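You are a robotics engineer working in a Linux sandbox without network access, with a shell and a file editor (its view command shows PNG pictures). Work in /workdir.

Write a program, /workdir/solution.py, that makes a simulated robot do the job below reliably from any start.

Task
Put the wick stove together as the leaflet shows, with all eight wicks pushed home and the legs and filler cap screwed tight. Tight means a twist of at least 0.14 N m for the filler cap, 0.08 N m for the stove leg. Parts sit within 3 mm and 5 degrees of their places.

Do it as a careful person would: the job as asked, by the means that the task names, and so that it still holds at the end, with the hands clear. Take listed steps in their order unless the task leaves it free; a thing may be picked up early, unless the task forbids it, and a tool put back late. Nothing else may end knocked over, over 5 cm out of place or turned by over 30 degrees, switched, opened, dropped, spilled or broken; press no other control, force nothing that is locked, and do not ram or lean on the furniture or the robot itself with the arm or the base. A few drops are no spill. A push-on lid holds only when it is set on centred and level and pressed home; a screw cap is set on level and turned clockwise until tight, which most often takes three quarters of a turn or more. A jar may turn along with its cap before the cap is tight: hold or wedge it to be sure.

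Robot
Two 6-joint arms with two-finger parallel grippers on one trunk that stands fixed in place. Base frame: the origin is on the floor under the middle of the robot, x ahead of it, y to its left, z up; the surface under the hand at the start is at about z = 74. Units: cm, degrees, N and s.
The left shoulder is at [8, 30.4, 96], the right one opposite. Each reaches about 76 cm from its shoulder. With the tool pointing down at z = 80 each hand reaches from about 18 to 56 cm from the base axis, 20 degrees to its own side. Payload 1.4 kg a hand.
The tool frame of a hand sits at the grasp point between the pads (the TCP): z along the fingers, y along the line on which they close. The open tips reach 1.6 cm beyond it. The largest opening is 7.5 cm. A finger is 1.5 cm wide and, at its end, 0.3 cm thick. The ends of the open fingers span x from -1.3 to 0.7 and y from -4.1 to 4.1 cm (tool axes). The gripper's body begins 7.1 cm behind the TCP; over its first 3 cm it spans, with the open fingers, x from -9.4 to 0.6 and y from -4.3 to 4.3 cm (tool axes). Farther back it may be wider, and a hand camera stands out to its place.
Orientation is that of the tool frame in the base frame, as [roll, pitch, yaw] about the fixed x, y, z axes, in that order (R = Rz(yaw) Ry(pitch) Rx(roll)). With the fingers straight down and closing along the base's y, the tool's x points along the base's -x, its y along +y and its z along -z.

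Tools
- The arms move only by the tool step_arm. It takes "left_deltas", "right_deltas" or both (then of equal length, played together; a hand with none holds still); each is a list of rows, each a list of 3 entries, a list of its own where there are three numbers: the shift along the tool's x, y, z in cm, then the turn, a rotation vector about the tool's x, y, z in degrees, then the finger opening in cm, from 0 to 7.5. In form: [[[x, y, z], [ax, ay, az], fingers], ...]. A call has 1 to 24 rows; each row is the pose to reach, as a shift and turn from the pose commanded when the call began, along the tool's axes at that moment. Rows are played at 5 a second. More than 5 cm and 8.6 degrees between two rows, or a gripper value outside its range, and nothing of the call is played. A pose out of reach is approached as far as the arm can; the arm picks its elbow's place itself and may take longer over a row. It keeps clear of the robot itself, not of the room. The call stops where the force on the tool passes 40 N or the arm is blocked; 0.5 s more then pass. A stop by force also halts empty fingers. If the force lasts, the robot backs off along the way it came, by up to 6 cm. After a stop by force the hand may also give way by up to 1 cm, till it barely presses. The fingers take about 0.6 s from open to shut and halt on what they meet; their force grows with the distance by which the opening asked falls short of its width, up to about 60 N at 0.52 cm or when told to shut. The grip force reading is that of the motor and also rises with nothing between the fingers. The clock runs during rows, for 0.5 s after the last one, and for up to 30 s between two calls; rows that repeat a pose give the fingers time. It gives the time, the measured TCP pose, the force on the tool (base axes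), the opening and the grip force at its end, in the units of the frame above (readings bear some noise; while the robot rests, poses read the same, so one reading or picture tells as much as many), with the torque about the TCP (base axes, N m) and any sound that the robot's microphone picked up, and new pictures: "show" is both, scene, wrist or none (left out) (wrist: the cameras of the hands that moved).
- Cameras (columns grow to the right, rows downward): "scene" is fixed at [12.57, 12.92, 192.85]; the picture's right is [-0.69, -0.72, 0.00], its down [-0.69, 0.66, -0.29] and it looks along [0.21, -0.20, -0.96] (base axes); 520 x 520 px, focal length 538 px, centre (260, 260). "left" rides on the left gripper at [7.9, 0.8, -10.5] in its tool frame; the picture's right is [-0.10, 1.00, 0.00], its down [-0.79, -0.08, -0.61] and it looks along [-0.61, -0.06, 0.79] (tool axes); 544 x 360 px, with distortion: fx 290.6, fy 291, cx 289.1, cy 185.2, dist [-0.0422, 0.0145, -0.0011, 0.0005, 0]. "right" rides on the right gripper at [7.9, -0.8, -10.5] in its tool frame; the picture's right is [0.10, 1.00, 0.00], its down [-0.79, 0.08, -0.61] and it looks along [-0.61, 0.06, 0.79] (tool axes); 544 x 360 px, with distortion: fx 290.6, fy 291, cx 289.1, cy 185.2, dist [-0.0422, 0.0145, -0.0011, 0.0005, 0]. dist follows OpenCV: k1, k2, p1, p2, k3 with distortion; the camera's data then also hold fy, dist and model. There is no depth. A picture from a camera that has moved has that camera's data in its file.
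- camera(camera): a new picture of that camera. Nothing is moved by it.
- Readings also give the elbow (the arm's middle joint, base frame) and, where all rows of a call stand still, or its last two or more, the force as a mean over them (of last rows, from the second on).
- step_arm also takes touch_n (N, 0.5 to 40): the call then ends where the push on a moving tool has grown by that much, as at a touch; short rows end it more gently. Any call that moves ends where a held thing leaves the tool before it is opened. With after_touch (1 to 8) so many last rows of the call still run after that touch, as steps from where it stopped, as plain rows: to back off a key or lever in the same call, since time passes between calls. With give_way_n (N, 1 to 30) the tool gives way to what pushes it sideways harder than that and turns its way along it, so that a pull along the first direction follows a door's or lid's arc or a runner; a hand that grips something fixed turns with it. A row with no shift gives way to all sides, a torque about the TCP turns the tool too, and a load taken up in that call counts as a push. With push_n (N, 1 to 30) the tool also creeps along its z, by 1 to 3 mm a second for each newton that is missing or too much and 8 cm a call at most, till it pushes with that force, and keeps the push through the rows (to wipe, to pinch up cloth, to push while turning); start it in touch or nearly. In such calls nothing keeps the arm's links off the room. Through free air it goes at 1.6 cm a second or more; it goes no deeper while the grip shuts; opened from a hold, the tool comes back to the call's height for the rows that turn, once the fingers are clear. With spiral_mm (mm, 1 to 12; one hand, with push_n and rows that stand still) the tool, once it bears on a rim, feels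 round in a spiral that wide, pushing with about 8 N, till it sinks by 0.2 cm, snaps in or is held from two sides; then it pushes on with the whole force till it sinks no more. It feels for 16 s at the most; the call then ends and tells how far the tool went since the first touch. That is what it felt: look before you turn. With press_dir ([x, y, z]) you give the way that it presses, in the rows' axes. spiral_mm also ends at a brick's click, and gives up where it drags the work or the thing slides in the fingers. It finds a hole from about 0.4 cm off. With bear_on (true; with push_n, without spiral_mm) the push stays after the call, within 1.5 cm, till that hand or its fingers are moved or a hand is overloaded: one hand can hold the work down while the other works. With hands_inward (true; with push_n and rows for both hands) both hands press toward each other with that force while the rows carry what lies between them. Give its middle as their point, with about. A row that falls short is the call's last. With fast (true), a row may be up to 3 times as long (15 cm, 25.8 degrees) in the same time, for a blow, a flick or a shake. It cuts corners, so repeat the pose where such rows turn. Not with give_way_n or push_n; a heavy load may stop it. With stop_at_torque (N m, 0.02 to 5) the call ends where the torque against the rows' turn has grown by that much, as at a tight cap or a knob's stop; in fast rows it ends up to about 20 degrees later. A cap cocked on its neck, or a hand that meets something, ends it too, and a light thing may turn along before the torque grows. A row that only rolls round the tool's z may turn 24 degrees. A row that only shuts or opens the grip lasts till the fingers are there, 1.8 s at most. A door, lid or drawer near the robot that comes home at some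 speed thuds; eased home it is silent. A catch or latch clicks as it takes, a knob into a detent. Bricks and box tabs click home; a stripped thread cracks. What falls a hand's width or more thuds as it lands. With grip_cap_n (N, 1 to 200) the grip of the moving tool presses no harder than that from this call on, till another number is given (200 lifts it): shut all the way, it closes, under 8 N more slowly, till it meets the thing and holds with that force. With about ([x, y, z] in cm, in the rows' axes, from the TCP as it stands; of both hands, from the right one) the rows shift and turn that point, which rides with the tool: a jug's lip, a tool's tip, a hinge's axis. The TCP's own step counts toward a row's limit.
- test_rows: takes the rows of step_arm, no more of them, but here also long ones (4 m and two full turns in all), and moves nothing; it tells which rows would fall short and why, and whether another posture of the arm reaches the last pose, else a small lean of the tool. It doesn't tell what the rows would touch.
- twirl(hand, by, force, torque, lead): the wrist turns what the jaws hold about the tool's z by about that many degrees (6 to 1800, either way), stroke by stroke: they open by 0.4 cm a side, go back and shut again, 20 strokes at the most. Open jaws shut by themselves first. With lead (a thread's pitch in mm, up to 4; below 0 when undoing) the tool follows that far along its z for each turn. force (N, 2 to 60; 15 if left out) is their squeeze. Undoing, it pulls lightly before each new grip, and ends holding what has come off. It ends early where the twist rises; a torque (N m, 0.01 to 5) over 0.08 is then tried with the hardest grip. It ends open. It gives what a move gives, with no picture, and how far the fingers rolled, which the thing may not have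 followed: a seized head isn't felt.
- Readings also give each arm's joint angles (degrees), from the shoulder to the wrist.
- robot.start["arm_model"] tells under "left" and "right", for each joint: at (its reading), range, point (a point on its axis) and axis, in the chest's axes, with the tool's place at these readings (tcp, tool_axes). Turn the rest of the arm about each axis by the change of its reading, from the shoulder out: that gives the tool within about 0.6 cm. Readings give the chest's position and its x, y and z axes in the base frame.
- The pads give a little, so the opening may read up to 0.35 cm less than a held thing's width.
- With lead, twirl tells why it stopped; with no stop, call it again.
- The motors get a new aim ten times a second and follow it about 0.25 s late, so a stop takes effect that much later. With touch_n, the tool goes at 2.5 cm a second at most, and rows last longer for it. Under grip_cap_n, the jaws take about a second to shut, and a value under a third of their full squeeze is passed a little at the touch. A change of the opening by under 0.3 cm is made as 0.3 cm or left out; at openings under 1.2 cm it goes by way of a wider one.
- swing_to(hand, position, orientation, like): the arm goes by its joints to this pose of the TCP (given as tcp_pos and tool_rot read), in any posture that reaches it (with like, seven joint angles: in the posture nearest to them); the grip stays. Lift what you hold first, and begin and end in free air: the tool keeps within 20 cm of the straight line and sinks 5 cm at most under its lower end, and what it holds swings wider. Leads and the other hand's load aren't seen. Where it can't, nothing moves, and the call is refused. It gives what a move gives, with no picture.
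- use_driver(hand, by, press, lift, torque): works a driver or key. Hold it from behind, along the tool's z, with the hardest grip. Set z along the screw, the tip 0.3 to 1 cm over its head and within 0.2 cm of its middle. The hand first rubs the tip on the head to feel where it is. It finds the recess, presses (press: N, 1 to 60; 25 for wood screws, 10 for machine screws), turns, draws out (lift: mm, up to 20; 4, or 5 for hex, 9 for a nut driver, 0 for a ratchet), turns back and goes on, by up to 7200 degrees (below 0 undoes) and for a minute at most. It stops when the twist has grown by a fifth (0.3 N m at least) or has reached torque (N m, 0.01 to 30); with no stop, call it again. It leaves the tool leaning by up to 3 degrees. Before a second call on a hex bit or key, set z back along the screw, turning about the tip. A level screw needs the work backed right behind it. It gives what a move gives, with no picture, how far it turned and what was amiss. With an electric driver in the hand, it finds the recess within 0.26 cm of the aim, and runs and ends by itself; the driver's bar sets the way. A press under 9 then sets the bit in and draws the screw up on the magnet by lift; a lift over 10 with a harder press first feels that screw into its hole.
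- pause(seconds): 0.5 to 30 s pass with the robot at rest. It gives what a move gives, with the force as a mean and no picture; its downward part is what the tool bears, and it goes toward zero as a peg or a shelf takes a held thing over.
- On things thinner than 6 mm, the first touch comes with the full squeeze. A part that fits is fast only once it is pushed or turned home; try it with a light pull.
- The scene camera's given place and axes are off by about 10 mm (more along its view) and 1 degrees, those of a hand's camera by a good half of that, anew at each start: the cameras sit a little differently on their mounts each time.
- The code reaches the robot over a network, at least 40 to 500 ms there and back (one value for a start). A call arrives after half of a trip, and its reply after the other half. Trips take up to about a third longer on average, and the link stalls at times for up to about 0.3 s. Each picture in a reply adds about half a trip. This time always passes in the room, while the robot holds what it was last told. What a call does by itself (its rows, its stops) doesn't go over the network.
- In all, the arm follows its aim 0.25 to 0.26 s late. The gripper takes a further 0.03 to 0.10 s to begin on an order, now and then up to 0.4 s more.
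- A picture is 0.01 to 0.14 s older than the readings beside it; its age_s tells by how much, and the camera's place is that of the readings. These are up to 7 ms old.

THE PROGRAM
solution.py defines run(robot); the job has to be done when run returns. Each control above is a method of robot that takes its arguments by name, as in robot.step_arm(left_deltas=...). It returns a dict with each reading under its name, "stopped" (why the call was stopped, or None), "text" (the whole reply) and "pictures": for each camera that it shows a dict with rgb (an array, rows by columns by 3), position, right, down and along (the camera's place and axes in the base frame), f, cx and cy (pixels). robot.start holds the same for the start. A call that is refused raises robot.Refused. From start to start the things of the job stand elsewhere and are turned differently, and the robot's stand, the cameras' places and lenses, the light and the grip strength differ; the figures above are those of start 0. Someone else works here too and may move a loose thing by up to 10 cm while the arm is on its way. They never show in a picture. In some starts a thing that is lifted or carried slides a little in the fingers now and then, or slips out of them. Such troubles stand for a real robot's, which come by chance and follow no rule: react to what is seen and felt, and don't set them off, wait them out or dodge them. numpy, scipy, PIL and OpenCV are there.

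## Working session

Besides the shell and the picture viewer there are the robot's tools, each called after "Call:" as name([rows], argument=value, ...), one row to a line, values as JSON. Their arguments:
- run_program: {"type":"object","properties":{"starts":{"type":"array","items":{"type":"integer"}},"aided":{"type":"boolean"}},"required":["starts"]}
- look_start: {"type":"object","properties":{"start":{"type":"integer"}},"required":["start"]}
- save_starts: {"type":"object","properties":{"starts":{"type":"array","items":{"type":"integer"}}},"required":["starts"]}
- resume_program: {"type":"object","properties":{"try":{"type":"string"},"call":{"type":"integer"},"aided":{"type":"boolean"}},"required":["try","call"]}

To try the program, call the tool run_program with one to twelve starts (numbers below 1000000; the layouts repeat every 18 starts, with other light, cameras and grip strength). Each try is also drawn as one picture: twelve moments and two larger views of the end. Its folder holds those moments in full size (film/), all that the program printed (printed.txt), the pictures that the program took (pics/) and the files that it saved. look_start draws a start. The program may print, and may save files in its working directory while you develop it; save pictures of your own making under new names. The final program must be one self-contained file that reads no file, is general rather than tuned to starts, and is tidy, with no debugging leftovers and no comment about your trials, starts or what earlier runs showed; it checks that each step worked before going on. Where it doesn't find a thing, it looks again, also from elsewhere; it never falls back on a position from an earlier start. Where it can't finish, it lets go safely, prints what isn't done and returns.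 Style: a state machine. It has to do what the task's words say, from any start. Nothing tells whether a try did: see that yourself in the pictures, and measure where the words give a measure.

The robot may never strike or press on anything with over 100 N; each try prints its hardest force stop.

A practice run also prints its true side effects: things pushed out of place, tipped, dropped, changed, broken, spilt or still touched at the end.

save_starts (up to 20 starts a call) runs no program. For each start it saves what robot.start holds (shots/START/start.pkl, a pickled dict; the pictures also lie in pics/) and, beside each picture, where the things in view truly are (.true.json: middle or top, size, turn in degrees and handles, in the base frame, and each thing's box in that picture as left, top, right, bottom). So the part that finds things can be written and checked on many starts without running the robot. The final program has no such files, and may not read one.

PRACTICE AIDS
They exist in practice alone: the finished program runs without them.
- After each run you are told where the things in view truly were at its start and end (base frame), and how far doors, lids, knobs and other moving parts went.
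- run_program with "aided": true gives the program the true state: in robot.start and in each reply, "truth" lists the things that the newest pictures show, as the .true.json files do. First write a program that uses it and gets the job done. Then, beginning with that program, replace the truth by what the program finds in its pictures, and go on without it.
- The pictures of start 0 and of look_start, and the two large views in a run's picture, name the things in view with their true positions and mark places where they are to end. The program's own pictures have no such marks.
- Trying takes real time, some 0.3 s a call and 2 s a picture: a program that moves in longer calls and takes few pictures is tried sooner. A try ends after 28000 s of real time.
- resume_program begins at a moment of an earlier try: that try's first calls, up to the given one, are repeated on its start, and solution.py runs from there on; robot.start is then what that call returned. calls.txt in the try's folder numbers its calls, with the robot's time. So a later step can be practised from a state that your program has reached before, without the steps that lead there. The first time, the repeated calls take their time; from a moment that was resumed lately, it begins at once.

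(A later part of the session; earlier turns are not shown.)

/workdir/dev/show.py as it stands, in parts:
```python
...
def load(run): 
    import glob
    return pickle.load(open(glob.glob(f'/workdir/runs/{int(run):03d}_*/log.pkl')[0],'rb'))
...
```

```bash
cd /workdir && ls -la . dev src runs
```

```text
.:
total 44
drwxr-xr-x  8 agent agent 4096 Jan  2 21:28 .
drwxr-xr-x 22 root  root  4096 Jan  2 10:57 ..
drwxr-xr-x  2 agent agent 4096 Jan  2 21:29 dev
drwxr-xr-x  2 agent agent 4096 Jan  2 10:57 pics
drwxr-xr-x 12 agent agent 4096 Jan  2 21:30 runs
drwxr-xr-x 20 agent agent 4096 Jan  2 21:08 shots
-rw-r--r--  1 agent agent 5739 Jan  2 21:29 solution.py
drwxr-xr-x  2 agent agent 4096 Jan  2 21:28 src
drwxr-xr-x  3 agent agent 4096 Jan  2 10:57 start0

dev:
total 56
drwxr-xr-x 2 agent agent 4096 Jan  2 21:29 .
drwxr-xr-x 8 agent agent 4096 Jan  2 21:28 ..
-rw-r--r-- 1 agent agent 4082 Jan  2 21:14 base.py
-rw-r--r-- 1 agent agent  675 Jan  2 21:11 e1.py
-rw-r--r-- 1 agent agent 1895 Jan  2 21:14 e2.py
-rw-r--r-- 1 agent agent 3089 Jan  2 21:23 e3.py
-rw-r--r-- 1 agent agent 1657 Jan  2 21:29 e4.py
-rw-r--r-- 1 agent agent 5219 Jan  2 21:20 fit0.py
-rw-r--r-- 1 agent agent 1154 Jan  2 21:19 geo.py
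-rw-r--r-- 1 agent agent 3744 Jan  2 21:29 lib.py
-rw-r--r-- 1 agent agent  519 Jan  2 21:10 mont.py
-rw-r--r-- 1 agent agent  987 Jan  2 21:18 show.py
-rw-r--r-- 1 agent agent  725 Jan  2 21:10 summ.py

runs:
total 48
drwxr-xr-x 12 agent agent 4096 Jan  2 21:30 .
drwxr-xr-x  8 agent agent 4096 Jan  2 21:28 ..
drwxr-xr-x  3 agent agent 4096 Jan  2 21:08 002_start1
drwxr-xr-x  4 agent agent 4096 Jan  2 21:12 003_start0
drwxr-xr-x  4 agent agent 4096 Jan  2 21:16 004_start0
drwxr-xr-x  4 agent agent 4096 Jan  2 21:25 005_start3
drwxr-xr-x  4 agent agent 4096 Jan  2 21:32 006_start1
drwxr-xr-x  4 agent agent 4096 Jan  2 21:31 006_start10
drwxr-xr-x  4 agent agent 4096 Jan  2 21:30 006_start16
drwxr-xr-x  4 agent agent 4096 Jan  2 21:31 006_start2
drwxr-xr-x  4 agent agent 4096 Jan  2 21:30 006_start4
drwxr-xr-x  4 agent agent 4096 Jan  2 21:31 006_start9

src:
total 32
drwxr-xr-x 2 agent agent  4096 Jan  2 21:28 .
drwxr-xr-x 8 agent agent  4096 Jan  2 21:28 ..
-rw-r--r-- 1 agent agent  5616 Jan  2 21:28 10_geometry.py
-rw-r--r-- 1 agent agent 14861 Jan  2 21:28 20_vision.py
```

```bash
cd /workdir && cat src/10_geometry.py src/20_vision.py
```

```text
"""Puts a wick stove together with two arms, guided by the scene camera and the hand cameras.

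Every part is a small 3D model whose edges are fitted to the pictures. The tank serves as the
target on which the arms are calibrated, and each part is steered onto its seat by eye.
Units: cm, degrees, N. Poses are 4 x 4 matrices in the robot's base frame.
"""
import itertools

import cv2
import numpy as np
from scipy.optimize import least_squares
from scipy.spatial.transform import Rotation

# ---------------------------------------------------------------------------------------------
# Poses
# ---------------------------------------------------------------------------------------------

UP = np.array([0.0, 0.0, 1.0])
TABLE = 74.0
BOARD = 75.0


def sind(a):
    return np.sin(np.radians(a))


def cosd(a):
    return np.cos(np.radians(a))


def heading(v):
    return float(np.degrees(np.arctan2(v[1], v[0])))


def wrap(angle, period=360.0):
    return (angle + period / 2) % period - period / 2


def norm(v):
    return np.linalg.norm(v, axis=-1)


def unit(v):
    v = np.asarray(v, float)
    return v / np.maximum(norm(v), 1e-9)[..., None]


def rot_x(a):
    c, s = cosd(a), sind(a)
    return np.array([[1, 0, 0], [0, c, -s], [0, s, c]])


def rot_y(a):
    c, s = cosd(a), sind(a)
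    return np.array([[c, 0, s], [0, 1, 0], [-s, 0, c]])


def rot_z(a):
    c, s = cosd(a), sind(a)
    return np.array([[c, -s, 0], [s, c, 0], [0, 0, 1]])


def from_rotvec(w):
    return cv2.Rodrigues(np.radians(np.asarray(w, float)))[0]


def to_rotvec(R):
    return Rotation.from_matrix(R[:3, :3]).as_rotvec(degrees=True)


def turn_onto(a, b):
    """The smallest rotation that takes direction a to direction b."""
    axis = np.cross(a, b)
    return from_rotvec(unit(axis) * np.degrees(np.arctan2(norm(axis), np.dot(a, b))))


def pose(p=(0, 0, 0), R=None):
    T = np.eye(4)
    T[:3, 3] = p
    if R is not None:
        T[:3, :3] = R
    return T


def inverse(T):
    return pose(-T[:3, :3].T @ T[:3, 3], T[:3, :3].T)


def apply(T, X):
    return np.asarray(X, float) @ T[:3, :3].T + T[:3, 3]


def about(point, R):
    """The motion that turns by R about a point."""
    point = np.asarray(point, float)
    return pose(point - R @ point, R)


def shifted(T, by):
    return pose(by) @ T


def raised(T, by):
    return shifted(T, by * UP)


def between(A, B, share):
    turn = to_rotvec(B[:3, :3] @ A[:3, :3].T)
    return pose(A[:3, 3] + share * (B[:3, 3] - A[:3, 3]), from_rotvec(share * turn) @ A[:3, :3])


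def gap(A, B):
    """Distance and angle between two poses."""
    return float(norm(A[:3, 3] - B[:3, 3])), float(norm(to_rotvec(A[:3, :3] @ B[:3, :3].T)))


def tilt(T):
    return float(np.degrees(np.arccos(np.clip(T[2, 2], -1, 1))))


def polar(radius, angle, z=0.0):
    return np.array([radius * cosd(angle), radius * sind(angle), z])


FINGERS_DOWN = np.diag([-1.0, 1.0, -1.0])


def tool_rotation(yaw, pitch=0.0):
    """The tool looking towards yaw, its fingers leaning forward by pitch and closing level."""
    return rot_z(yaw) @ rot_y(-pitch) @ FINGERS_DOWN


# ---------------------------------------------------------------------------------------------
# Arm kinematics
# ---------------------------------------------------------------------------------------------

MIRROR = {"right": 1.0, "left": -1.0}
UPPER_ARM, FOREARM, ELBOW_BEND, WRIST_LINK = 26.40, 25.22, 13.76, 7.44
WRIST_IN_TOOL = np.array([-4.41, 0.0, -16.59])
JOINT_LOW = np.array([-148.0, -88.0, 2.0, -88.0, 2.0, -118.0])
JOINT_HIGH = np.array([173.0, 118.0, 175.0, 88.0, 178.0, 118.0])


def arm_root(side):
    return np.array([6.0, -30.0 * MIRROR[side], 96.0])


def bearing(side, point):
    return heading(np.asarray(point[:2]) - arm_root(side)[:2])


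def arm_points(side, q):
    """Shoulder, elbow, end of the forearm and wrist centre for the joint angles q."""
    slopes = np.array([q[1], q[1] + q[2] - ELBOW_BEND, q[1] + q[2] + q[3]])
    lengths = np.array([UPPER_ARM, FOREARM, WRIST_LINK])
    out = 2.0 + np.r_[0.0, np.cumsum(lengths * sind(slopes))]
    height = np.r_[0.0, np.cumsum(lengths * cosd(slopes))]
    yaw = MIRROR[side] * q[0]
    return arm_root(side) + np.stack([out * cosd(yaw), out * sind(yaw), height], 1)


def forward(side, q):
    m = MIRROR[side]
    R = (rot_z(m * q[0]) @ rot_y(q[1] + q[2] + q[3] - 180) @ rot_x(m * (90 - q[4]))
         @ rot_z(-m * q[5]) @ FINGERS_DOWN)
    return pose(arm_points(side, q)[3] - R @ WRIST_IN_TOOL, R)


def backward(side, T):
    """Joint angles for a tool pose, and their leeway in degrees (below 0: out of reach)."""
    m = MIRROR[side]
    wrist = apply(T, WRIST_IN_TOOL) - arm_root(side)
    yaw = heading(wrist)
    M = rot_z(-yaw) @ T[:3, :3] @ FINGERS_DOWN
    slope = 180 + np.degrees(np.arctan2(M[0, 2], M[2, 2]))
    lean = np.degrees(np.arcsin(np.clip(-M[1, 2], -1, 1)))
    roll = np.degrees(np.arctan2(M[1, 0], M[1, 1]))
    out = np.hypot(wrist[0], wrist[1]) - 2.0 - WRIST_LINK * sind(slope)
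    height = wrist[2] - WRIST_LINK * cosd(slope)
    span = np.hypot(out, height)
    cosine = (span ** 2 - UPPER_ARM ** 2 - FOREARM ** 2) / (2 * UPPER_ARM * FOREARM)
    bend = np.degrees(np.arccos(np.clip(cosine, -1, 1)))
    shoulder = np.degrees(np.arctan2(out, height)
                          - np.arctan2(FOREARM * sind(bend), UPPER_ARM + FOREARM * cosd(bend)))
    elbow = bend + ELBOW_BEND
    q = np.array([m * yaw, shoulder, elbow, slope - shoulder - elbow, 90 - m * lean, -m * roll])
    stretch = 5.0 * (UPPER_ARM + FOREARM - 0.3 - span)
    return q, float(min((q - JOINT_LOW).min(), (JOINT_HIGH - q).min(), stretch))


# ---------------------------------------------------------------------------------------------
# Shapes and their edges in a picture
# ---------------------------------------------------------------------------------------------

# Materials. At an edge, the one listed first tells which change of colour to look for.
FINGER, HOLE, RED, GREEN, BRASS, COTTON, IRON, WOOD, STEEL, INSIDE, RIM, CAST, NOTHING = range(13)
CONTRAST = {HOLE: (-0.6, -0.4, 0.0), RED: (0.6, -1.0, 0.0), GREEN: (-1.0, 0.9, 0.0),
            BRASS: (0.45, 0.35, -1.0), COTTON: (-0.35, 0.0, 1.0), IRON: (-0.5, -0.5, 0.0),
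            WOOD: (1.0, -0.3, -0.7)}


def contrast_table():
    table = np.zeros((NOTHING + 1, NOTHING + 1, 3), np.float32)
    for a, b in itertools.combinations(range(NOTHING + 1), 2):
        table[a, b] = (-1.0, 0.5, 0.5) if (a, b) == (GREEN, BRASS) else CONTRAST.get(a, 0.0)
        table[b, a] = -table[a, b]
    return table


EDGE_CONTRAST = contrast_table()


class Shape:
    """Turned surfaces with axes along z, and flat faces, each of some material."""

    def __init__(self, step=0.3):
        self.step = step
        self.cones = np.zeros((0, 8))
        self.triangles = np.zeros((0, 3, 3))
        self.triangle_material = np.zeros(0, int)
        self.creases = np.zeros((0, 6))

    def turned(self, profile, material, at=(0, 0), inner=None):
        """Adds the surface of a profile of (radius, z), listed from the foot up and inwards."""
        for (r0, z0), (r1, z1) in zip(profile, profile[1:]):
            z1 += 1e-3 * (z0 == z1)
            row = [at[0], at[1], r0, z0, r1, z1, material, material if inner is None else inner]
            self.cones = np.vstack([self.cones, row])
        for r, z in profile:
            if r > 0:
                count = int(np.clip(2 * np.pi * r / self.step, 14, 100))
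                a = np.arange(count) * 360.0 / count
                ring = np.stack([at[0] + r * cosd(a), at[1] + r * sind(a), z + 0 * a,
                                 -sind(a), cosd(a), 0 * a], 1)
                self.creases = np.vstack([self.creases, ring])
        return self

    def face(self, corners, material):
        """Adds a flat face; all of it must be in sight from its first corner."""
        P = np.array(corners, float)
        fan = [[P[0], P[i], P[i + 1]] for i in range(1, len(P) - 1)]
        self.triangles = np.concatenate([self.triangles, fan])
        self.triangle_material = np.r_[self.triangle_material, [material] * len(fan)]
        for a, b in zip(P, np.roll(P, -1, 0)):
            count = int(np.clip(round(norm(b - a) / self.step), 1, 40))
            share = (np.arange(count)[:, None] + 0.5) / count
            line = np.c_[a + share * (b - a), np.tile(unit(b - a), (count, 1))]
            self.creases = np.vstack([self.creases, line])
        self.creases = self.creases[np.unique(self.creases[:, :3].round(3), axis=0, return_index=True)[1]]
        return self

    def loft(self, sections, material):
        """Adds the solid that joins cross-sections with equally many corners."""
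        self.face(sections[0], material).face(sections[-1], material)
        for A, B in zip(sections, sections[1:]):
            for i in range(len(A)):
                self.face([A[i - 1], A[i], B[i], B[i - 1]], material)
        return self

    def box(self, low, high, material, T=np.eye(4)):
        plan = [(low[0], low[1]), (high[0], low[1]), (high[0], high[1]), (low[0], high[1])]
        return self.loft([apply(T, [(x, y, z) for x, y in plan]) for z in (low[2], high[2])], material)

    def cast(self, eye, rays):
        """Distance to, and material of, what each ray meets first."""
        depths, materials = [np.full((len(rays), 1), 1e6)], [np.full((len(rays), 1), NOTHING)]
        if len(self.cones):
            cx, cy, r0, z0, r1, z1, outer, inner = self.cones.T
            slope = (r1 - r0) / (z1 - z0)
            ox, oy, r = eye[0] - cx, eye[1] - cy, r0 + slope * (eye[2] - z0)
            dx, dy, dz = rays[:, :1], rays[:, 1:2], rays[:, 2:]
            a = dx * dx + dy * dy - (slope * dz) ** 2
            b = ox * dx + oy * dy - r * slope * dz
            square = b * b - a * (ox * ox + oy * oy - r * r)
            root = np.sqrt(np.maximum(square, 0))
            for sign, material in ((-1, outer), (1, inner)):
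                t = (sign * root - b) / a
                z = eye[2] + t * dz
                depths.append(np.where((square > 0) & (t > 0) & ((z - z0) * (z - z1) <= 0), t, np.inf))
                materials.append(np.broadcast_to(material.astype(int), t.shape))
        if len(self.triangles):
            V = self.triangles - eye
            normals = np.cross(V, np.roll(V, -1, 1))
            volume = (V[:, 0] * normals[:, 1]).sum(1)
            sides = np.einsum("rk,tek->ert", rays, normals * np.sign(volume)[:, None, None])
            depths.append(np.where(sides.min(0) >= 0, np.abs(volume) / (sides.sum(0) + 1e-12), np.inf))
            materials.append(np.broadcast_to(self.triangle_material, depths[-1].shape))
        depths, materials = np.hstack(depths), np.hstack(materials)
        first = np.arange(len(rays)), depths.argmin(1)
        return depths[first], materials[first]

    def outline(self, eye):
        """Points and directions of all creases and of the turned surfaces' flanks."""
        lines = [self.creases]
        for cx, cy, r0, z0, r1, z1, _, _ in self.cones:
            count = int(abs(z1 - z0) / self.step)
            slope = (r1 - r0) / (z1 - z0)
            cosine = (r0 + slope * (eye[2] - z0)) / np.hypot(eye[0] - cx, eye[1] - cy)
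            if count == 0 or abs(cosine) >= 1:
                continue
            share = (np.arange(count)[:, None] + 0.5) / count
            for sign in (-1, 1):
                a = heading(eye - (cx, cy, 0)) + sign * np.degrees(np.arccos(cosine))
                foot, top = polar(r0, a, z0), polar(r1, a, z1)
                lines.append(np.c_[(cx, cy, 0) + foot + share * (top - foot),
                                   np.tile(unit(top - foot), (count, 1))])
        lines = np.vstack(lines)
        return lines[:, :3], lines[:, 3:]


class Body:
    """A shape at a pose."""

    def __init__(self, shape, T):
        self.shape, self.T = shape, T

    @property
    def place(self):
        return self.T[:3, 3]

    def cast(self, eye, rays):
        return self.shape.cast(apply(inverse(self.T), eye), rays @ self.T[:3, :3])


class Shot:
    """A picture, the pose T of its camera, and the robot's own parts that show in it."""

    def __init__(self, picture, T=None, fingers=()):
        self.rgb = cv2.GaussianBlur(np.asarray(picture["rgb"], np.float32), (0, 0), 0.7)
        self.focal = np.array([picture["f"], picture.get("fy", picture["f"])], float)
        self.centre = np.array([picture["cx"], picture["cy"]], float)
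        self.lens = np.array(picture.get("dist", np.zeros(5)), float)
        self.size = np.array(self.rgb.shape[1::-1])
        self.T = stated_camera(picture) if T is None else T
        self.fingers = [(f.shape, inverse(self.T) @ f.T) for f in fingers]
        light = cv2.GaussianBlur(self.rgb.mean(2), (0, 0), 4)[..., None] + 40
        self.slopes = [cv2.Sobel(self.rgb, cv2.CV_32F, *d) * 20 / light for d in ((1, 0), (0, 1))]

    @property
    def eye(self):
        return self.T[:3, 3]

    def own_parts(self):
        return [Body(shape, self.T @ T) for shape, T in self.fingers]

    def project(self, X):
        Y = apply(inverse(self.T), X)
        depth = np.maximum(Y[..., 2], 0.1)
        x, y = Y[..., 0] / depth, Y[..., 1] / depth
        k1, k2, p1, p2, _ = self.lens
        r2 = x * x + y * y
        gain = 1 + k1 * r2 + k2 * r2 * r2
        bent = np.stack([x * gain + 2 * p1 * x * y + p2 * (r2 + 2 * x * x),
                         y * gain + 2 * p2 * x * y + p1 * (r2 + 2 * y * y)], -1)
        return bent * self.focal + self.centre

    def rays(self, pixels):
        flat = (np.asarray(pixels, float).reshape(-1, 1, 2) - self.centre) / self.focal
        flat = cv2.undistortPoints(flat, np.eye(3), self.lens)[:, 0] if len(flat) else flat[:, 0]
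        return unit(np.c_[flat, np.ones(len(flat))]) @ self.T[:3, :3].T

    def on_level(self, pixels, z):
        rays = self.rays(pixels)
        return self.eye + rays * ((z - self.eye[2]) / rays[:, 2])[:, None]

    def shows(self, pixels, margin=3):
        return ((pixels > margin) & (pixels < self.size - 1 - margin)).all(-1)

    def edge_strength(self, pixels, normals, contrast):
        """How well the picture at pixels [edge, trial] shows each edge's change of colour."""
        sx, sy = (sample(s, pixels) for s in self.slopes)
        across = sx * normals[:, None, :1] + sy * normals[:, None, 1:]
        known = np.abs(contrast).sum(1)[:, None] > 0
        return np.where(known, (across * contrast[:, None]).sum(-1), 0.6 * norm(across))


def stated_camera(picture):
    U, _, Vt = np.linalg.svd(np.stack([picture["right"], picture["down"], picture["along"]], 1))
    return pose(picture["position"], U @ Vt)


def sample(image, pixels):
    """Image values at pixels [n, m, 2]; 0 outside the image."""
    pixels = np.clip(pixels, -9, 9999).astype(np.float32)
    return cv2.remap(image, pixels[..., 0], pixels[..., 1], cv2.INTER_LINEAR)


def cast_all(bodies, eye, rays):
    depths, materials = (np.array(v) for v in zip(*[b.cast(eye, rays) for b in bodies]))
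    first = depths.argmin(0), np.arange(len(rays))
    return depths[first], materials[first]


class Edges:
    """The points at which some bodies should show an edge in a shot."""

    def __init__(self, shot, bodies, others=()):
        self.shot = shot
        scene = [*bodies, *others, *shot.own_parts()]
        outlines = [(b.T, *b.shape.outline(apply(inverse(b.T), shot.eye))) for b in bodies]
        X = np.vstack([apply(T, points) for T, points, _ in outlines])
        along = np.vstack([directions @ T[:3, :3].T for T, _, directions in outlines])
        keep = shot.shows(shot.project(X))
        X, along = X[keep], along[keep]
        keep = cast_all(scene, shot.eye, unit(X - shot.eye))[0] > norm(X - shot.eye) - 0.06
        X, along = X[keep], along[keep]
        pixels = shot.project(X)
        normals = unit((shot.project(X + 0.01 * along) - pixels)[:, ::-1] * (1, -1))
        probes = pixels + np.array([-1.6, -0.1, 0.1, 1.6])[:, None, None] * normals
        m = cast_all(scene, shot.eye, shot.rays(probes))[1].reshape(4, -1)
        keep = (m[0] == m[1]) & (m[2] == m[3]) & (m[1] != m[2])
        if shot.fingers:
            keep &= m.min(0) != FINGER
        self.X, self.normals = X[keep], normals[keep]
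        self.contrast = EDGE_CONTRAST[m[2], m[1]][keep]

    def __len__(self):
        return len(self.X)

    def scores(self, pixels):
        """Mean clipped edge strength for trial places pixels [edge, trial]."""
        return np.clip(self.shot.edge_strength(pixels, self.normals, self.contrast), -10, 25).mean(0)

    def best_shift(self, reach):
        """The shift of the whole outline in the picture that matches best."""
        steps = np.arange(-reach, reach + 1, 2.0 if reach > 12 else 1.0)
        shifts = np.stack(np.meshgrid(steps, steps), -1).reshape(-1, 2)
        scores = self.scores(self.shot.project(self.X)[:, None] + shifts)
        return shifts[np.argmax(scores * (1 - 0.1 * (norm(shifts) / reach) ** 2))]

    def search(self, pixels, reach):
        """The strongest edge near each of the pixels along its normal: place and strength."""
        steps = np.arange(-reach - 0.5, reach + 0.51, 0.5)
        trials = pixels[:, None] + steps[:, None] * self.normals[:, None]
        strength = self.shot.edge_strength(trials, self.normals, self.contrast)
        i = np.clip((strength * np.exp(-0.5 * (steps / reach) ** 2)).argmax(1), 1, len(steps) - 2)
        a, b, c = (strength[np.arange(len(i)), i + k] for k in (-1, 0, 1))
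        offset = steps[i] + 0.5 * np.clip(0.5 * (a - c) / np.minimum(a - 2 * b + c, -1e-6), -1, 1)
        return pixels + offset[:, None] * self.normals, b


class Fit:
    """The outcome of a fit: the motion that it made, and how well the edges then agree."""

    def __init__(self, motion, agreement, points):
        self.motion, self.agreement, self.points = motion, agreement, points

    def good(self, agreement=0.5, points=15):
        return self.agreement >= agreement and self.points >= points


def fit(shots, bodies, spread, others=(), frame=None, jump=0, reaches=(5, 3.5, 2.5, 2, 2)):
    """Moves the bodies together till their edges lie on those in the shots.

    spread: how far they may be off, as three shifts along and three turns about frame's axes.
    jump: how far off they may be in the pictures, in pixels, if more than the first reach.
    """
    frame = pose(bodies[0].place) if frame is None else frame
    start = [b.T for b in bodies]
    spread, x = np.asarray(spread, float), np.zeros(6)
    motion, agreement, count = np.eye(4), 0.0, 0
    for turn, reach in enumerate(reaches):
        if turn in (0, 1, 3):
            sets = [e for e in (Edges(s, bodies, others) for s in shots) if len(e) >= 4]
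            local = [apply(inverse(motion @ frame), e.X) for e in sets]
        if not sets:
            return Fit(motion, 0.0, 0)
        targets, weights = [], []
        for e, P in zip(sets, local):
            shift = e.best_shift(jump) if jump and turn == 0 else 0.0
            found, strength = e.search(e.shot.project(apply(motion @ frame, P)) + shift, reach)
            targets.append(found)
            weights.append(np.clip((strength - 2) / 10, 0, 1) / max(1.0, len(e) / 60))
        weights = np.concatenate(weights)
        for inner in range(4):
            F = motion @ frame
            rows, errors = [], []
            for e, P, found in zip(sets, local, targets):
                X = apply(F, P)
                pixels = e.shot.project(X)
                pull = np.stack([((e.shot.project(X + 0.01 * axis) - pixels) * e.normals).sum(1) / 0.01
                                 for axis in F[:3, :3].T], 1)
                rows.append(np.c_[pull, np.radians(np.cross(P, pull))])
                errors.append(((found - pixels) * e.normals).sum(1))
            J, errors = np.vstack(rows), np.concatenate(errors)
            tolerance = max(0.8, reach / 4) + (jump if turn == inner == 0 else 0)
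            w = weights / (1 + (errors / tolerance) ** 2) / 0.7 ** 2
            x += np.linalg.solve(J.T @ (J * w[:, None]) + np.diag(spread ** -2),
                                 J.T @ (w * errors) - x / spread ** 2)
            motion = frame @ pose(x[:3], from_rotvec(x[3:])) @ inverse(frame)
        for b, T in zip(bodies, start):
            b.T = motion @ T
        count = len(errors)
        agreement = float(np.mean((np.abs(errors) < 1.2) & (weights > 0.25 * weights.max())))
    return Fit(motion, agreement, count)
```

```bash
cd /workdir && cat dev/base.py dev/e4.py dev/lib.py dev/show.py
```

```text
import numpy as np, cv2, pickle, time, os
from scipy.spatial.transform import Rotation as Rot

def rpy(r): return Rot.from_euler('xyz', r, degrees=True).as_matrix()
def Rz(a): return Rot.from_euler('z', a, degrees=True).as_matrix()
def Ry(a): return Rot.from_euler('y', a, degrees=True).as_matrix()
def Rx(a): return Rot.from_euler('x', a, degrees=True).as_matrix()
DOWN = np.diag([-1., 1., -1.])
def down(yaw=0., pitch=0., roll=0.): return Rz(yaw) @ Ry(pitch) @ Rx(roll) @ DOWN
def rotvec(R): return Rot.from_matrix(R).as_rotvec(degrees=True)

class Bot:
    def __init__(s, robot):
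        s.r = robot; s.last = robot.start; s.log = []
        s.open = {h: robot.start[h + '_opening'] for h in ('left', 'right')}
    def pose(s, h):
        return np.array(s.last[h + '_tcp_pos']), rpy(s.last[h + '_tool_rot'])
    def take(s, r):
        s.last = {**s.last, **r}; return r
    def rows(s, h, p, R, op=None, step=4., rstep=8., hold=0):
        p0, R0 = s.pose(h)
        if op is not None: s.open[h] = op
        d = R0.T @ (np.array(p, float) - p0); w = rotvec(R0.T @ R)
        n = int(max(1, np.ceil(np.linalg.norm(d) / step), np.ceil(np.linalg.norm(w) / rstep)))
        rows = [[(d * k / n).tolist(), (w * k / n).tolist(), s.open[h]] for k in range(1, n + 1)]
        return rows + [rows[-1]] * hold
    def move(s, h, p, R, op=None, step=4., hold=0, **kw):
        rows = s.rows(h, p, R, op, step, hold=hold)
        if len(rows) > 24:
            s.take(s.r.step_arm(**{h + '_deltas': rows[:20]}, **kw)); return s.move(h, p, R, op, step, hold, **kw)
        r = s.take(s.r.step_arm(**{h + '_deltas': rows}, **kw))
        if r['stopped']: print('stopped', r['stopped'])
        return r
    def go(s, h, p, R, op=None, n=2):
        for i in range(n):
            s.move(h, p, R, op)
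            q, Q = s.pose(h)
            print(h, 'at', q, 'err', np.round(q - p, 2), np.round(rotvec(Q @ R.T), 1))
    def pic(s, c, tag=''):
        r = s.take(s.r.camera(camera=c))
        s.log.append((tag, c, dict(s.last)))
        return r['pictures'][c]
    def dump(s):
        pickle.dump(s.log, open('log.pkl', 'wb'))

SIDE = {'right': 1., 'left': -1.}
UPPER, FORE, BEND, WRIST = 26.40, 25.22, 13.76, 7.44
WRIST_IN_TOOL = np.array([-4.41, 0., -16.59])
LO = np.array([-148, -88, 2, -88, 2, -118.]); HI = np.array([173, 118, 175, 88, 178, 118.])
def sd(a): return np.sin(np.radians(a))
def cd(a): return np.cos(np.radians(a))
def fk(h, q):
    s = SIDE[h]; j1, j2, j4, j5, j6, j7 = q
    phi = j2 + j4 + j5
    r = 2 + UPPER * sd(j2) + FORE * sd(j2 + j4 - BEND) + WRIST * sd(phi)
    z = 96 + UPPER * cd(j2) + FORE * cd(j2 + j4 - BEND) + WRIST * cd(phi)
    W = np.array([6 + r * cd(s * j1), -30 * s + r * sd(s * j1), z])
    R = Rz(s * j1) @ Ry(phi - 180) @ Rx(-s * (j6 - 90)) @ Rz(-s * j7) @ DOWN
    return W - R @ WRIST_IN_TOOL, R
def ik(h, p, R):
    s = SIDE[h]
    W = np.asarray(p, float) + R @ WRIST_IN_TOOL - [6, -30 * s, 96]
    a = np.degrees(np.arctan2(W[1], W[0]))
    M = Rz(-a) @ R @ DOWN
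    ey, ex, ez = Rot.from_matrix(M).as_euler('YXZ', degrees=True)
    phi = ey + 180
    r = np.hypot(W[0], W[1]) - 2 - WRIST * sd(phi); z = W[2] - WRIST * cd(phi)
    d = np.hypot(r, z)
    c = (d * d - UPPER ** 2 - FORE ** 2) / (2 * UPPER * FORE)
    e = np.degrees(np.arccos(np.clip(c, -1, 1)))
    j2 = np.degrees(np.arctan2(r, z) - np.arctan2(FORE * sd(e), UPPER + FORE * cd(e)))
    q = np.array([s * a, j2, e + BEND, phi - j2 - e - BEND, 90 - s * ex, -s * ez])
    return q, UPPER + FORE - d, min((q - LO).min(), (HI - q).min())
def joints(r, h): return np.array(r[h + '_joint angles'])[[0, 1, 3, 4, 5, 6]]
CAM = {'right': np.array([7.9, -0.8, -10.5]), 'left': np.array([7.9, 0.8, -10.5])}
def bearing(h, p): return np.degrees(np.arctan2(p[1] + 30 * SIDE[h], p[0] - 6))
def view_pose(h, tgt, dist, yaw, pitch, ang=24., roll=0.):
    R = down(bearing(h, tgt) + yaw, -pitch, roll)
    d = R @ np.array([-sd(ang), 0, cd(ang)])
    return np.array(tgt, float) - dist * d - R @ CAM[h], R
def ok(h, p, R, m=0.4):
    q, slack, lim = ik(h, p, R); return slack > m and lim > 1
def run(robot):
    b = Bot(robot)
    T = [t for t in robot.start['truth'] if t['name'] == 'stove tank']
    b.move('left', [24, 44, 101], down(0, -5)); b.move('right', [24, -44, 101], down(0, -5))
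    b.pic('scene', 'scene')
    t = [t for t in b.last['truth'] if t['name'] == 'stove tank'][0]; T = np.array(t['centre']) + [0, 0, 3]
    for h in ('left', 'right'):
        s = SIDE[h]; k = 0
        for d, yaw, pit, ang in [(30, 0, 15, 24), (22, 0, 5, 24), (22, 0, 20, 24), (21, 0, 35, 24), (22, 0, 48, 24), (23, 35, 35, 24), (23, -35, 35, 24), (24, 70, 15, 24), (24, -70, 15, 24), (32, 0, 35, 24), (34, 0, 20, 38), (36, 25, 30, 30), (36, -25, 30, 30), (24, 0, 35, 24)]:
            p, R = view_pose(h, T, d, yaw, -(-pit), ang)
            if not ok(h, p, R) or min(p[2] - 2, (p + R @ CAM[h])[2] - 3) < 86 or (h == 'left' and p[1] > t['centre'][1] + 17): continue
            b.move(h, p + [0, 0, 0], R, [7.5, 4, 0.8][k % 3], hold=2); k += 1
            b.pic(h, 'cal')
        if h == 'right':
            for ax in range(3):
                for st in (.05, .05, .05, .05, -.05, -.05, -.05, -.05, .2, -.2):
                    p0, R0 = b.pose(h); d = np.zeros(3); d[ax] = st
                    b.take(robot.step_arm(right_deltas=[[(R0.T @ d).tolist(), [0, 0, 0], b.open[h]]] * 2))
                    print(ax, st, np.round(b.pose(h)[0] - p0, 2), b.last['right_force'])
                    if FINE: b.pic(h, 'fine')
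        p, R = b.pose(h); p[2] = 100; b.move(h, p - 6 * unit2(p - [6, -30 * s, 100]), down(bearing(h, p), -35))
        b.move(h, [24, -44 * s, 101], down(0, -5), 7.5)
    b.dump()
def unit2(v): return v / np.linalg.norm(v)
FINE = True
import glob,pickle,sys,os,time,json
for f in sorted(glob.glob('/workdir/src/*.py')): exec(compile(open(f).read(),f,'exec'))
sys.path.insert(0,'/workdir/dev')
from show import load, tile
np.set_printoptions(precision=2,suppress=True,linewidth=200)
def start_of(s): return pickle.load(open(f'/workdir/shots/{s}/start.pkl','rb'))
def read_pose(r,h): return pose(r[h+'_tcp_pos'],Rotation.from_euler('xyz',r[h+'_tool_rot'],degrees=True).as_matrix())
def draw(shot,bodies,others=(),sc=2,box=None,allp=False,label='',gamma=1.0):
    im=cv2.resize((255*(np.clip(shot.rgb,0,255)/255)**gamma).astype(np.uint8),None,fx=sc,fy=sc,interpolation=cv2.INTER_CUBIC)
    P=np.zeros((0,2))
    if bodies:
        if allp:
            X=np.vstack([apply(b.T,b.shape.outline(apply(inverse(b.T),shot.eye))[0]) for b in bodies])
            X=X[cast_all([*bodies,*others,*shot.own_parts()],shot.eye,unit(X-shot.eye))[0]>norm(X-shot.eye)-.06]
        else: X=Edges(shot,bodies,others).X
        P=shot.project(X)
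        for u in P: cv2.circle(im,tuple(((u+.5)*sc).astype(int)),1,(255,0,255),-1)
    if box is not None:
        if len(box)==2:
            c=(P.min(0)+P.max(0))/2 if len(P) else shot.size/2
            x0=int(np.clip(c[0]-box[0]/2,0,shot.size[0]-box[0])); y0=int(np.clip(c[1]-box[1]/2,0,shot.size[1]-box[1])); box=(x0,y0,x0+box[0],y0+box[1])
        im=np.ascontiguousarray(im[int(box[1]*sc):int(box[3]*sc),int(box[0]*sc):int(box[2]*sc)])
    cv2.putText(im,str(label),(3,14),0,.5,(255,255,0),1)
    return im
from scipy.spatial import cKDTree
def tune(make,g,free,views,spread,reaches=(4,3,2,2),prior=1.0,verbose=True):
    """views: list of groups; group=(list of (shot,arg,others)), T=shared pose. make(g,arg)->list of (shape,Tlocal)"""
    for reach in reaches:
        n=len(free); H=np.diag(np.r_[np.full(n,1/prior**2),np.tile(1/np.array(spread,float)**2,len(views))]); b=np.zeros(len(H)); allerr=[]
        cache={}
        def mk(i,arg):
            if (i,arg) not in cache: cache[i,arg]=make(g if i<0 else {**g,free[i]:g[free[i]]+.01},arg)
            return cache[i,arg]
        for vi,v in enumerate(views):
            sl=slice(n+6*vi,n+6*vi+6); v.setdefault('x',np.zeros(6)); v.setdefault('T0',v['T'].copy()); b[sl]-=v['x']/np.array(spread,float)**2
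            for shot,arg,others in v['shots']:
                B=[Body(s,v['T']@T) for s,T in mk(-1,arg)]; e=Edges(shot,B,others)
                if v.get('keep'): k=v['keep'](shot.project(e.X)); e.X,e.normals,e.contrast=e.X[k],e.normals[k],e.contrast[k]
                if len(e)<5: continue
                px=shot.project(e.X); found,st=e.search(px,reach); err=((found-px)*e.normals).sum(1)
                w=np.clip((st-2)/10,0,1)/(1+(err/max(.8,reach/4))**2)/max(1,len(e)/60)/.5; allerr.append(np.abs(err[st>5]))
                J=np.zeros((len(e),len(H))); F=v['T']; P=apply(inverse(F),e.X)
                pull=np.stack([((shot.project(e.X+.01*a)-px)*e.normals).sum(1)/.01 for a in F[:3,:3].T],1); J[:,sl]=np.c_[pull,np.radians(np.cross(P,pull))]
                for i in range(n):
                    O=[(F@T,*s.outline(apply(inverse(F@T),shot.eye))) for s,T in mk(i,arg)]
                    X=np.vstack([apply(T,p) for T,p,_ in O]); D=np.vstack([d@T[:3,:3].T for T,_,d in O]); dd,j=cKDTree(X).query(e.X)
                    J[:,i]=np.where(dd<.025,((shot.project(X[j])-px)*e.normals).sum(1)/.01,0)
                H+=J.T@(J*w[:,None]); b+=J.T@(w*err)
        x=np.linalg.solve(H,b)
        for i,k in enumerate(free): g[k]=float(g[k]+x[i])
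        for vi,v in enumerate(views): d=x[n+6*vi:n+6*vi+6]; v['x']+=d; v['T']=v['T']@pose(d[:3],from_rotvec(d[3:]))
        if verbose: print(reach,'med %.2f'%np.median(np.concatenate(allerr)),{k:round(g[k],2) for k in free})
    return g
import sys,pickle,numpy as np,cv2
# usage: show.py run cols scale idx[:x0,y0,x1,y1]...
def load(run): 
    import glob
    return pickle.load(open(glob.glob(f'/workdir/runs/{int(run):03d}_*/log.pkl')[0],'rb'))
def tile(ims,cols,out='/tmp/a.png'):
    w=max(i.shape[1] for i in ims);h=max(i.shape[0] for i in ims)
    M=np.zeros((h*((len(ims)+cols-1)//cols),w*cols,3),np.uint8)
    for k,i in enumerate(ims): M[(k//cols)*h:(k//cols)*h+i.shape[0],(k%cols)*w:(k%cols)*w+i.shape[1]]=i
    cv2.imwrite(out,M[...,::-1])
if __name__=='__main__':
    L=load(sys.argv[1]); cols=int(sys.argv[2]); sc=float(sys.argv[3]); ims=[]
    for a in sys.argv[4:]:
        k,*box=a.split(':'); t,c,r=L[int(k)][:3]; im=r['pictures'][c]['rgb']
        if box: x0,y0,x1,y1=map(int,box[0].split(',')); im=im[y0:y1,x0:x1]
        im=cv2.resize(np.ascontiguousarray(im),None,fx=sc,fy=sc,interpolation=cv2.INTER_CUBIC)
        cv2.putText(im,f'{k} {t}',(3,14),0,.5,(255,255,0),1); ims.append(im)
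    tile(ims,cols)
```

View /workdir/start0/pics/000_scene.png

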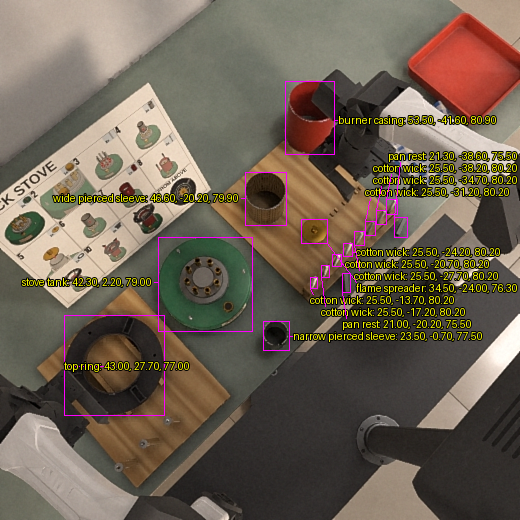

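```bash
cd /workdir && python3 dev/show.py 4 3 1.2 2 5 8 12 14 18 22 25 28 30 33 36 && python3 - <<'E'
import json
t=json.load(open('/workdir/shots/0/pics/000_scene.true.json'))
print(json.dumps(t)[:2500])
E
```

```text
{"time_s": 0.0, "things": [{"name": "stove tank", "centre": [42.3, 2.2, 79.0], "size": [20.0, 20.0, 10.0], "yaw": -92.0, "tilt": 0, "foot_top_z": [74.0, 84.0], "box": [158, 237, 252, 331]}, {"name": "cotton wick", "centre": [25.5, -13.7, 80.2], "size": [0.8, 0.8, 10.4], "yaw": -90.0, "tilt": 0, "foot_top_z": [75.0, 85.4], "box": [310, 277, 317, 288]}, {"name": "cotton wick", "centre": [25.5, -17.2, 80.2], "size": [0.8, 0.8, 10.4], "yaw": -90.0, "tilt": 0, "foot_top_z": [75.0, 85.4], "box": [321, 265, 329, 277]}, {"name": "cotton wick", "centre": [25.5, -20.7, 80.2], "size": [0.8, 0.8, 10.4], "yaw": -90.0, "tilt": 0, "foot_top_z": [75.0, 85.4], "box": [332, 254, 341, 266]}, {"name": "cotton wick", "centre": [25.5, -24.2, 80.2], "size": [0.8, 0.8, 10.4], "yaw": -90.0, "tilt": 0, "foot_top_z": [75.0, 85.4], "box": [343, 243, 352, 256]}, {"name": "cotton wick", "centre": [25.5, -27.7, 80.2], "size": [0.8, 0.8, 10.4], "yaw": -90.0, "tilt": 0, "foot_top_z": [75.0, 85.4], "box": [354, 231, 364, 245]}, {"name": "cotton wick", "centre": [25.5, -31.2, 80.2], "size": [0.8, 0.8, 10.4], "yaw": -90.0, "tilt": 0, "foot_top_z": [75.0, 85.4], "box": [365, 221, 375, 235]}, {"name": "cotton wick", "centre": [25.5, -34.7, 80.2], "size": [0.8, 0.8, 10.4], "yaw": -90.0, "tilt": 0, "foot_top_z": [75.0, 85.4], "box": [376, 210, 386, 224]}, {"name": "cotton wick", "centre": [25.5, -38.2, 80.2], "size": [0.8, 0.8, 10.4], "yaw": -90.0, "tilt": 0, "foot_top_z": [75.0, 85.4], "box": [386, 199, 397, 214]}, {"name": "narrow pierced sleeve", "centre": [23.5, -0.7, 77.5], "size": [5.3,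 5.3, 7.0], "yaw": 111.0, "tilt": 0, "foot_top_z": [74.0, 81.0], "box": [263, 321, 289, 350]}, {"name": "flame spreader", "centre": [34.5, -24.0, 76.3], "size": [5.8, 5.8, 2.6], "yaw": -90.0, "tilt": 0, "foot_top_z": [75.0, 77.6], "box": [301, 219, 327, 243]}, {"name": "wide pierced sleeve", "centre": [46.6, -20.2, 79.9], "size": [8.7, 8.7, 9.8], "yaw": -171.0, "tilt": 0, "foot_top_z": [75.0, 84.8], "box": [245, 172, 286, 225]}, {"name": "burner casing", "centre": [53.5, -41.6, 80.9], "size": [11.2, 11.2, 12.5], "yaw": -56.0, "tilt": 7, "foot_top_z": [73.9, 87.8], "box": [285, 81, 334, 154]}, {"name": "top ring", "centre": [43.0, 27.7, 77.0], "size": [20.8, 20.8, 1.6], "yaw": -93.0, "tilt": 0, "foot_top_z": [76.2, 77.8], "box": [64, 315, 164, 415]}, {"name": "pan rest", "centre": [21.0, -20.2, 75.5], "size": [4.4, 0.9, 3.0], "yaw": -42.0, "tilt": 0, "foot_top_z": [74.0, 77.0], "box": [342, 273, 350, 292]}, {
```

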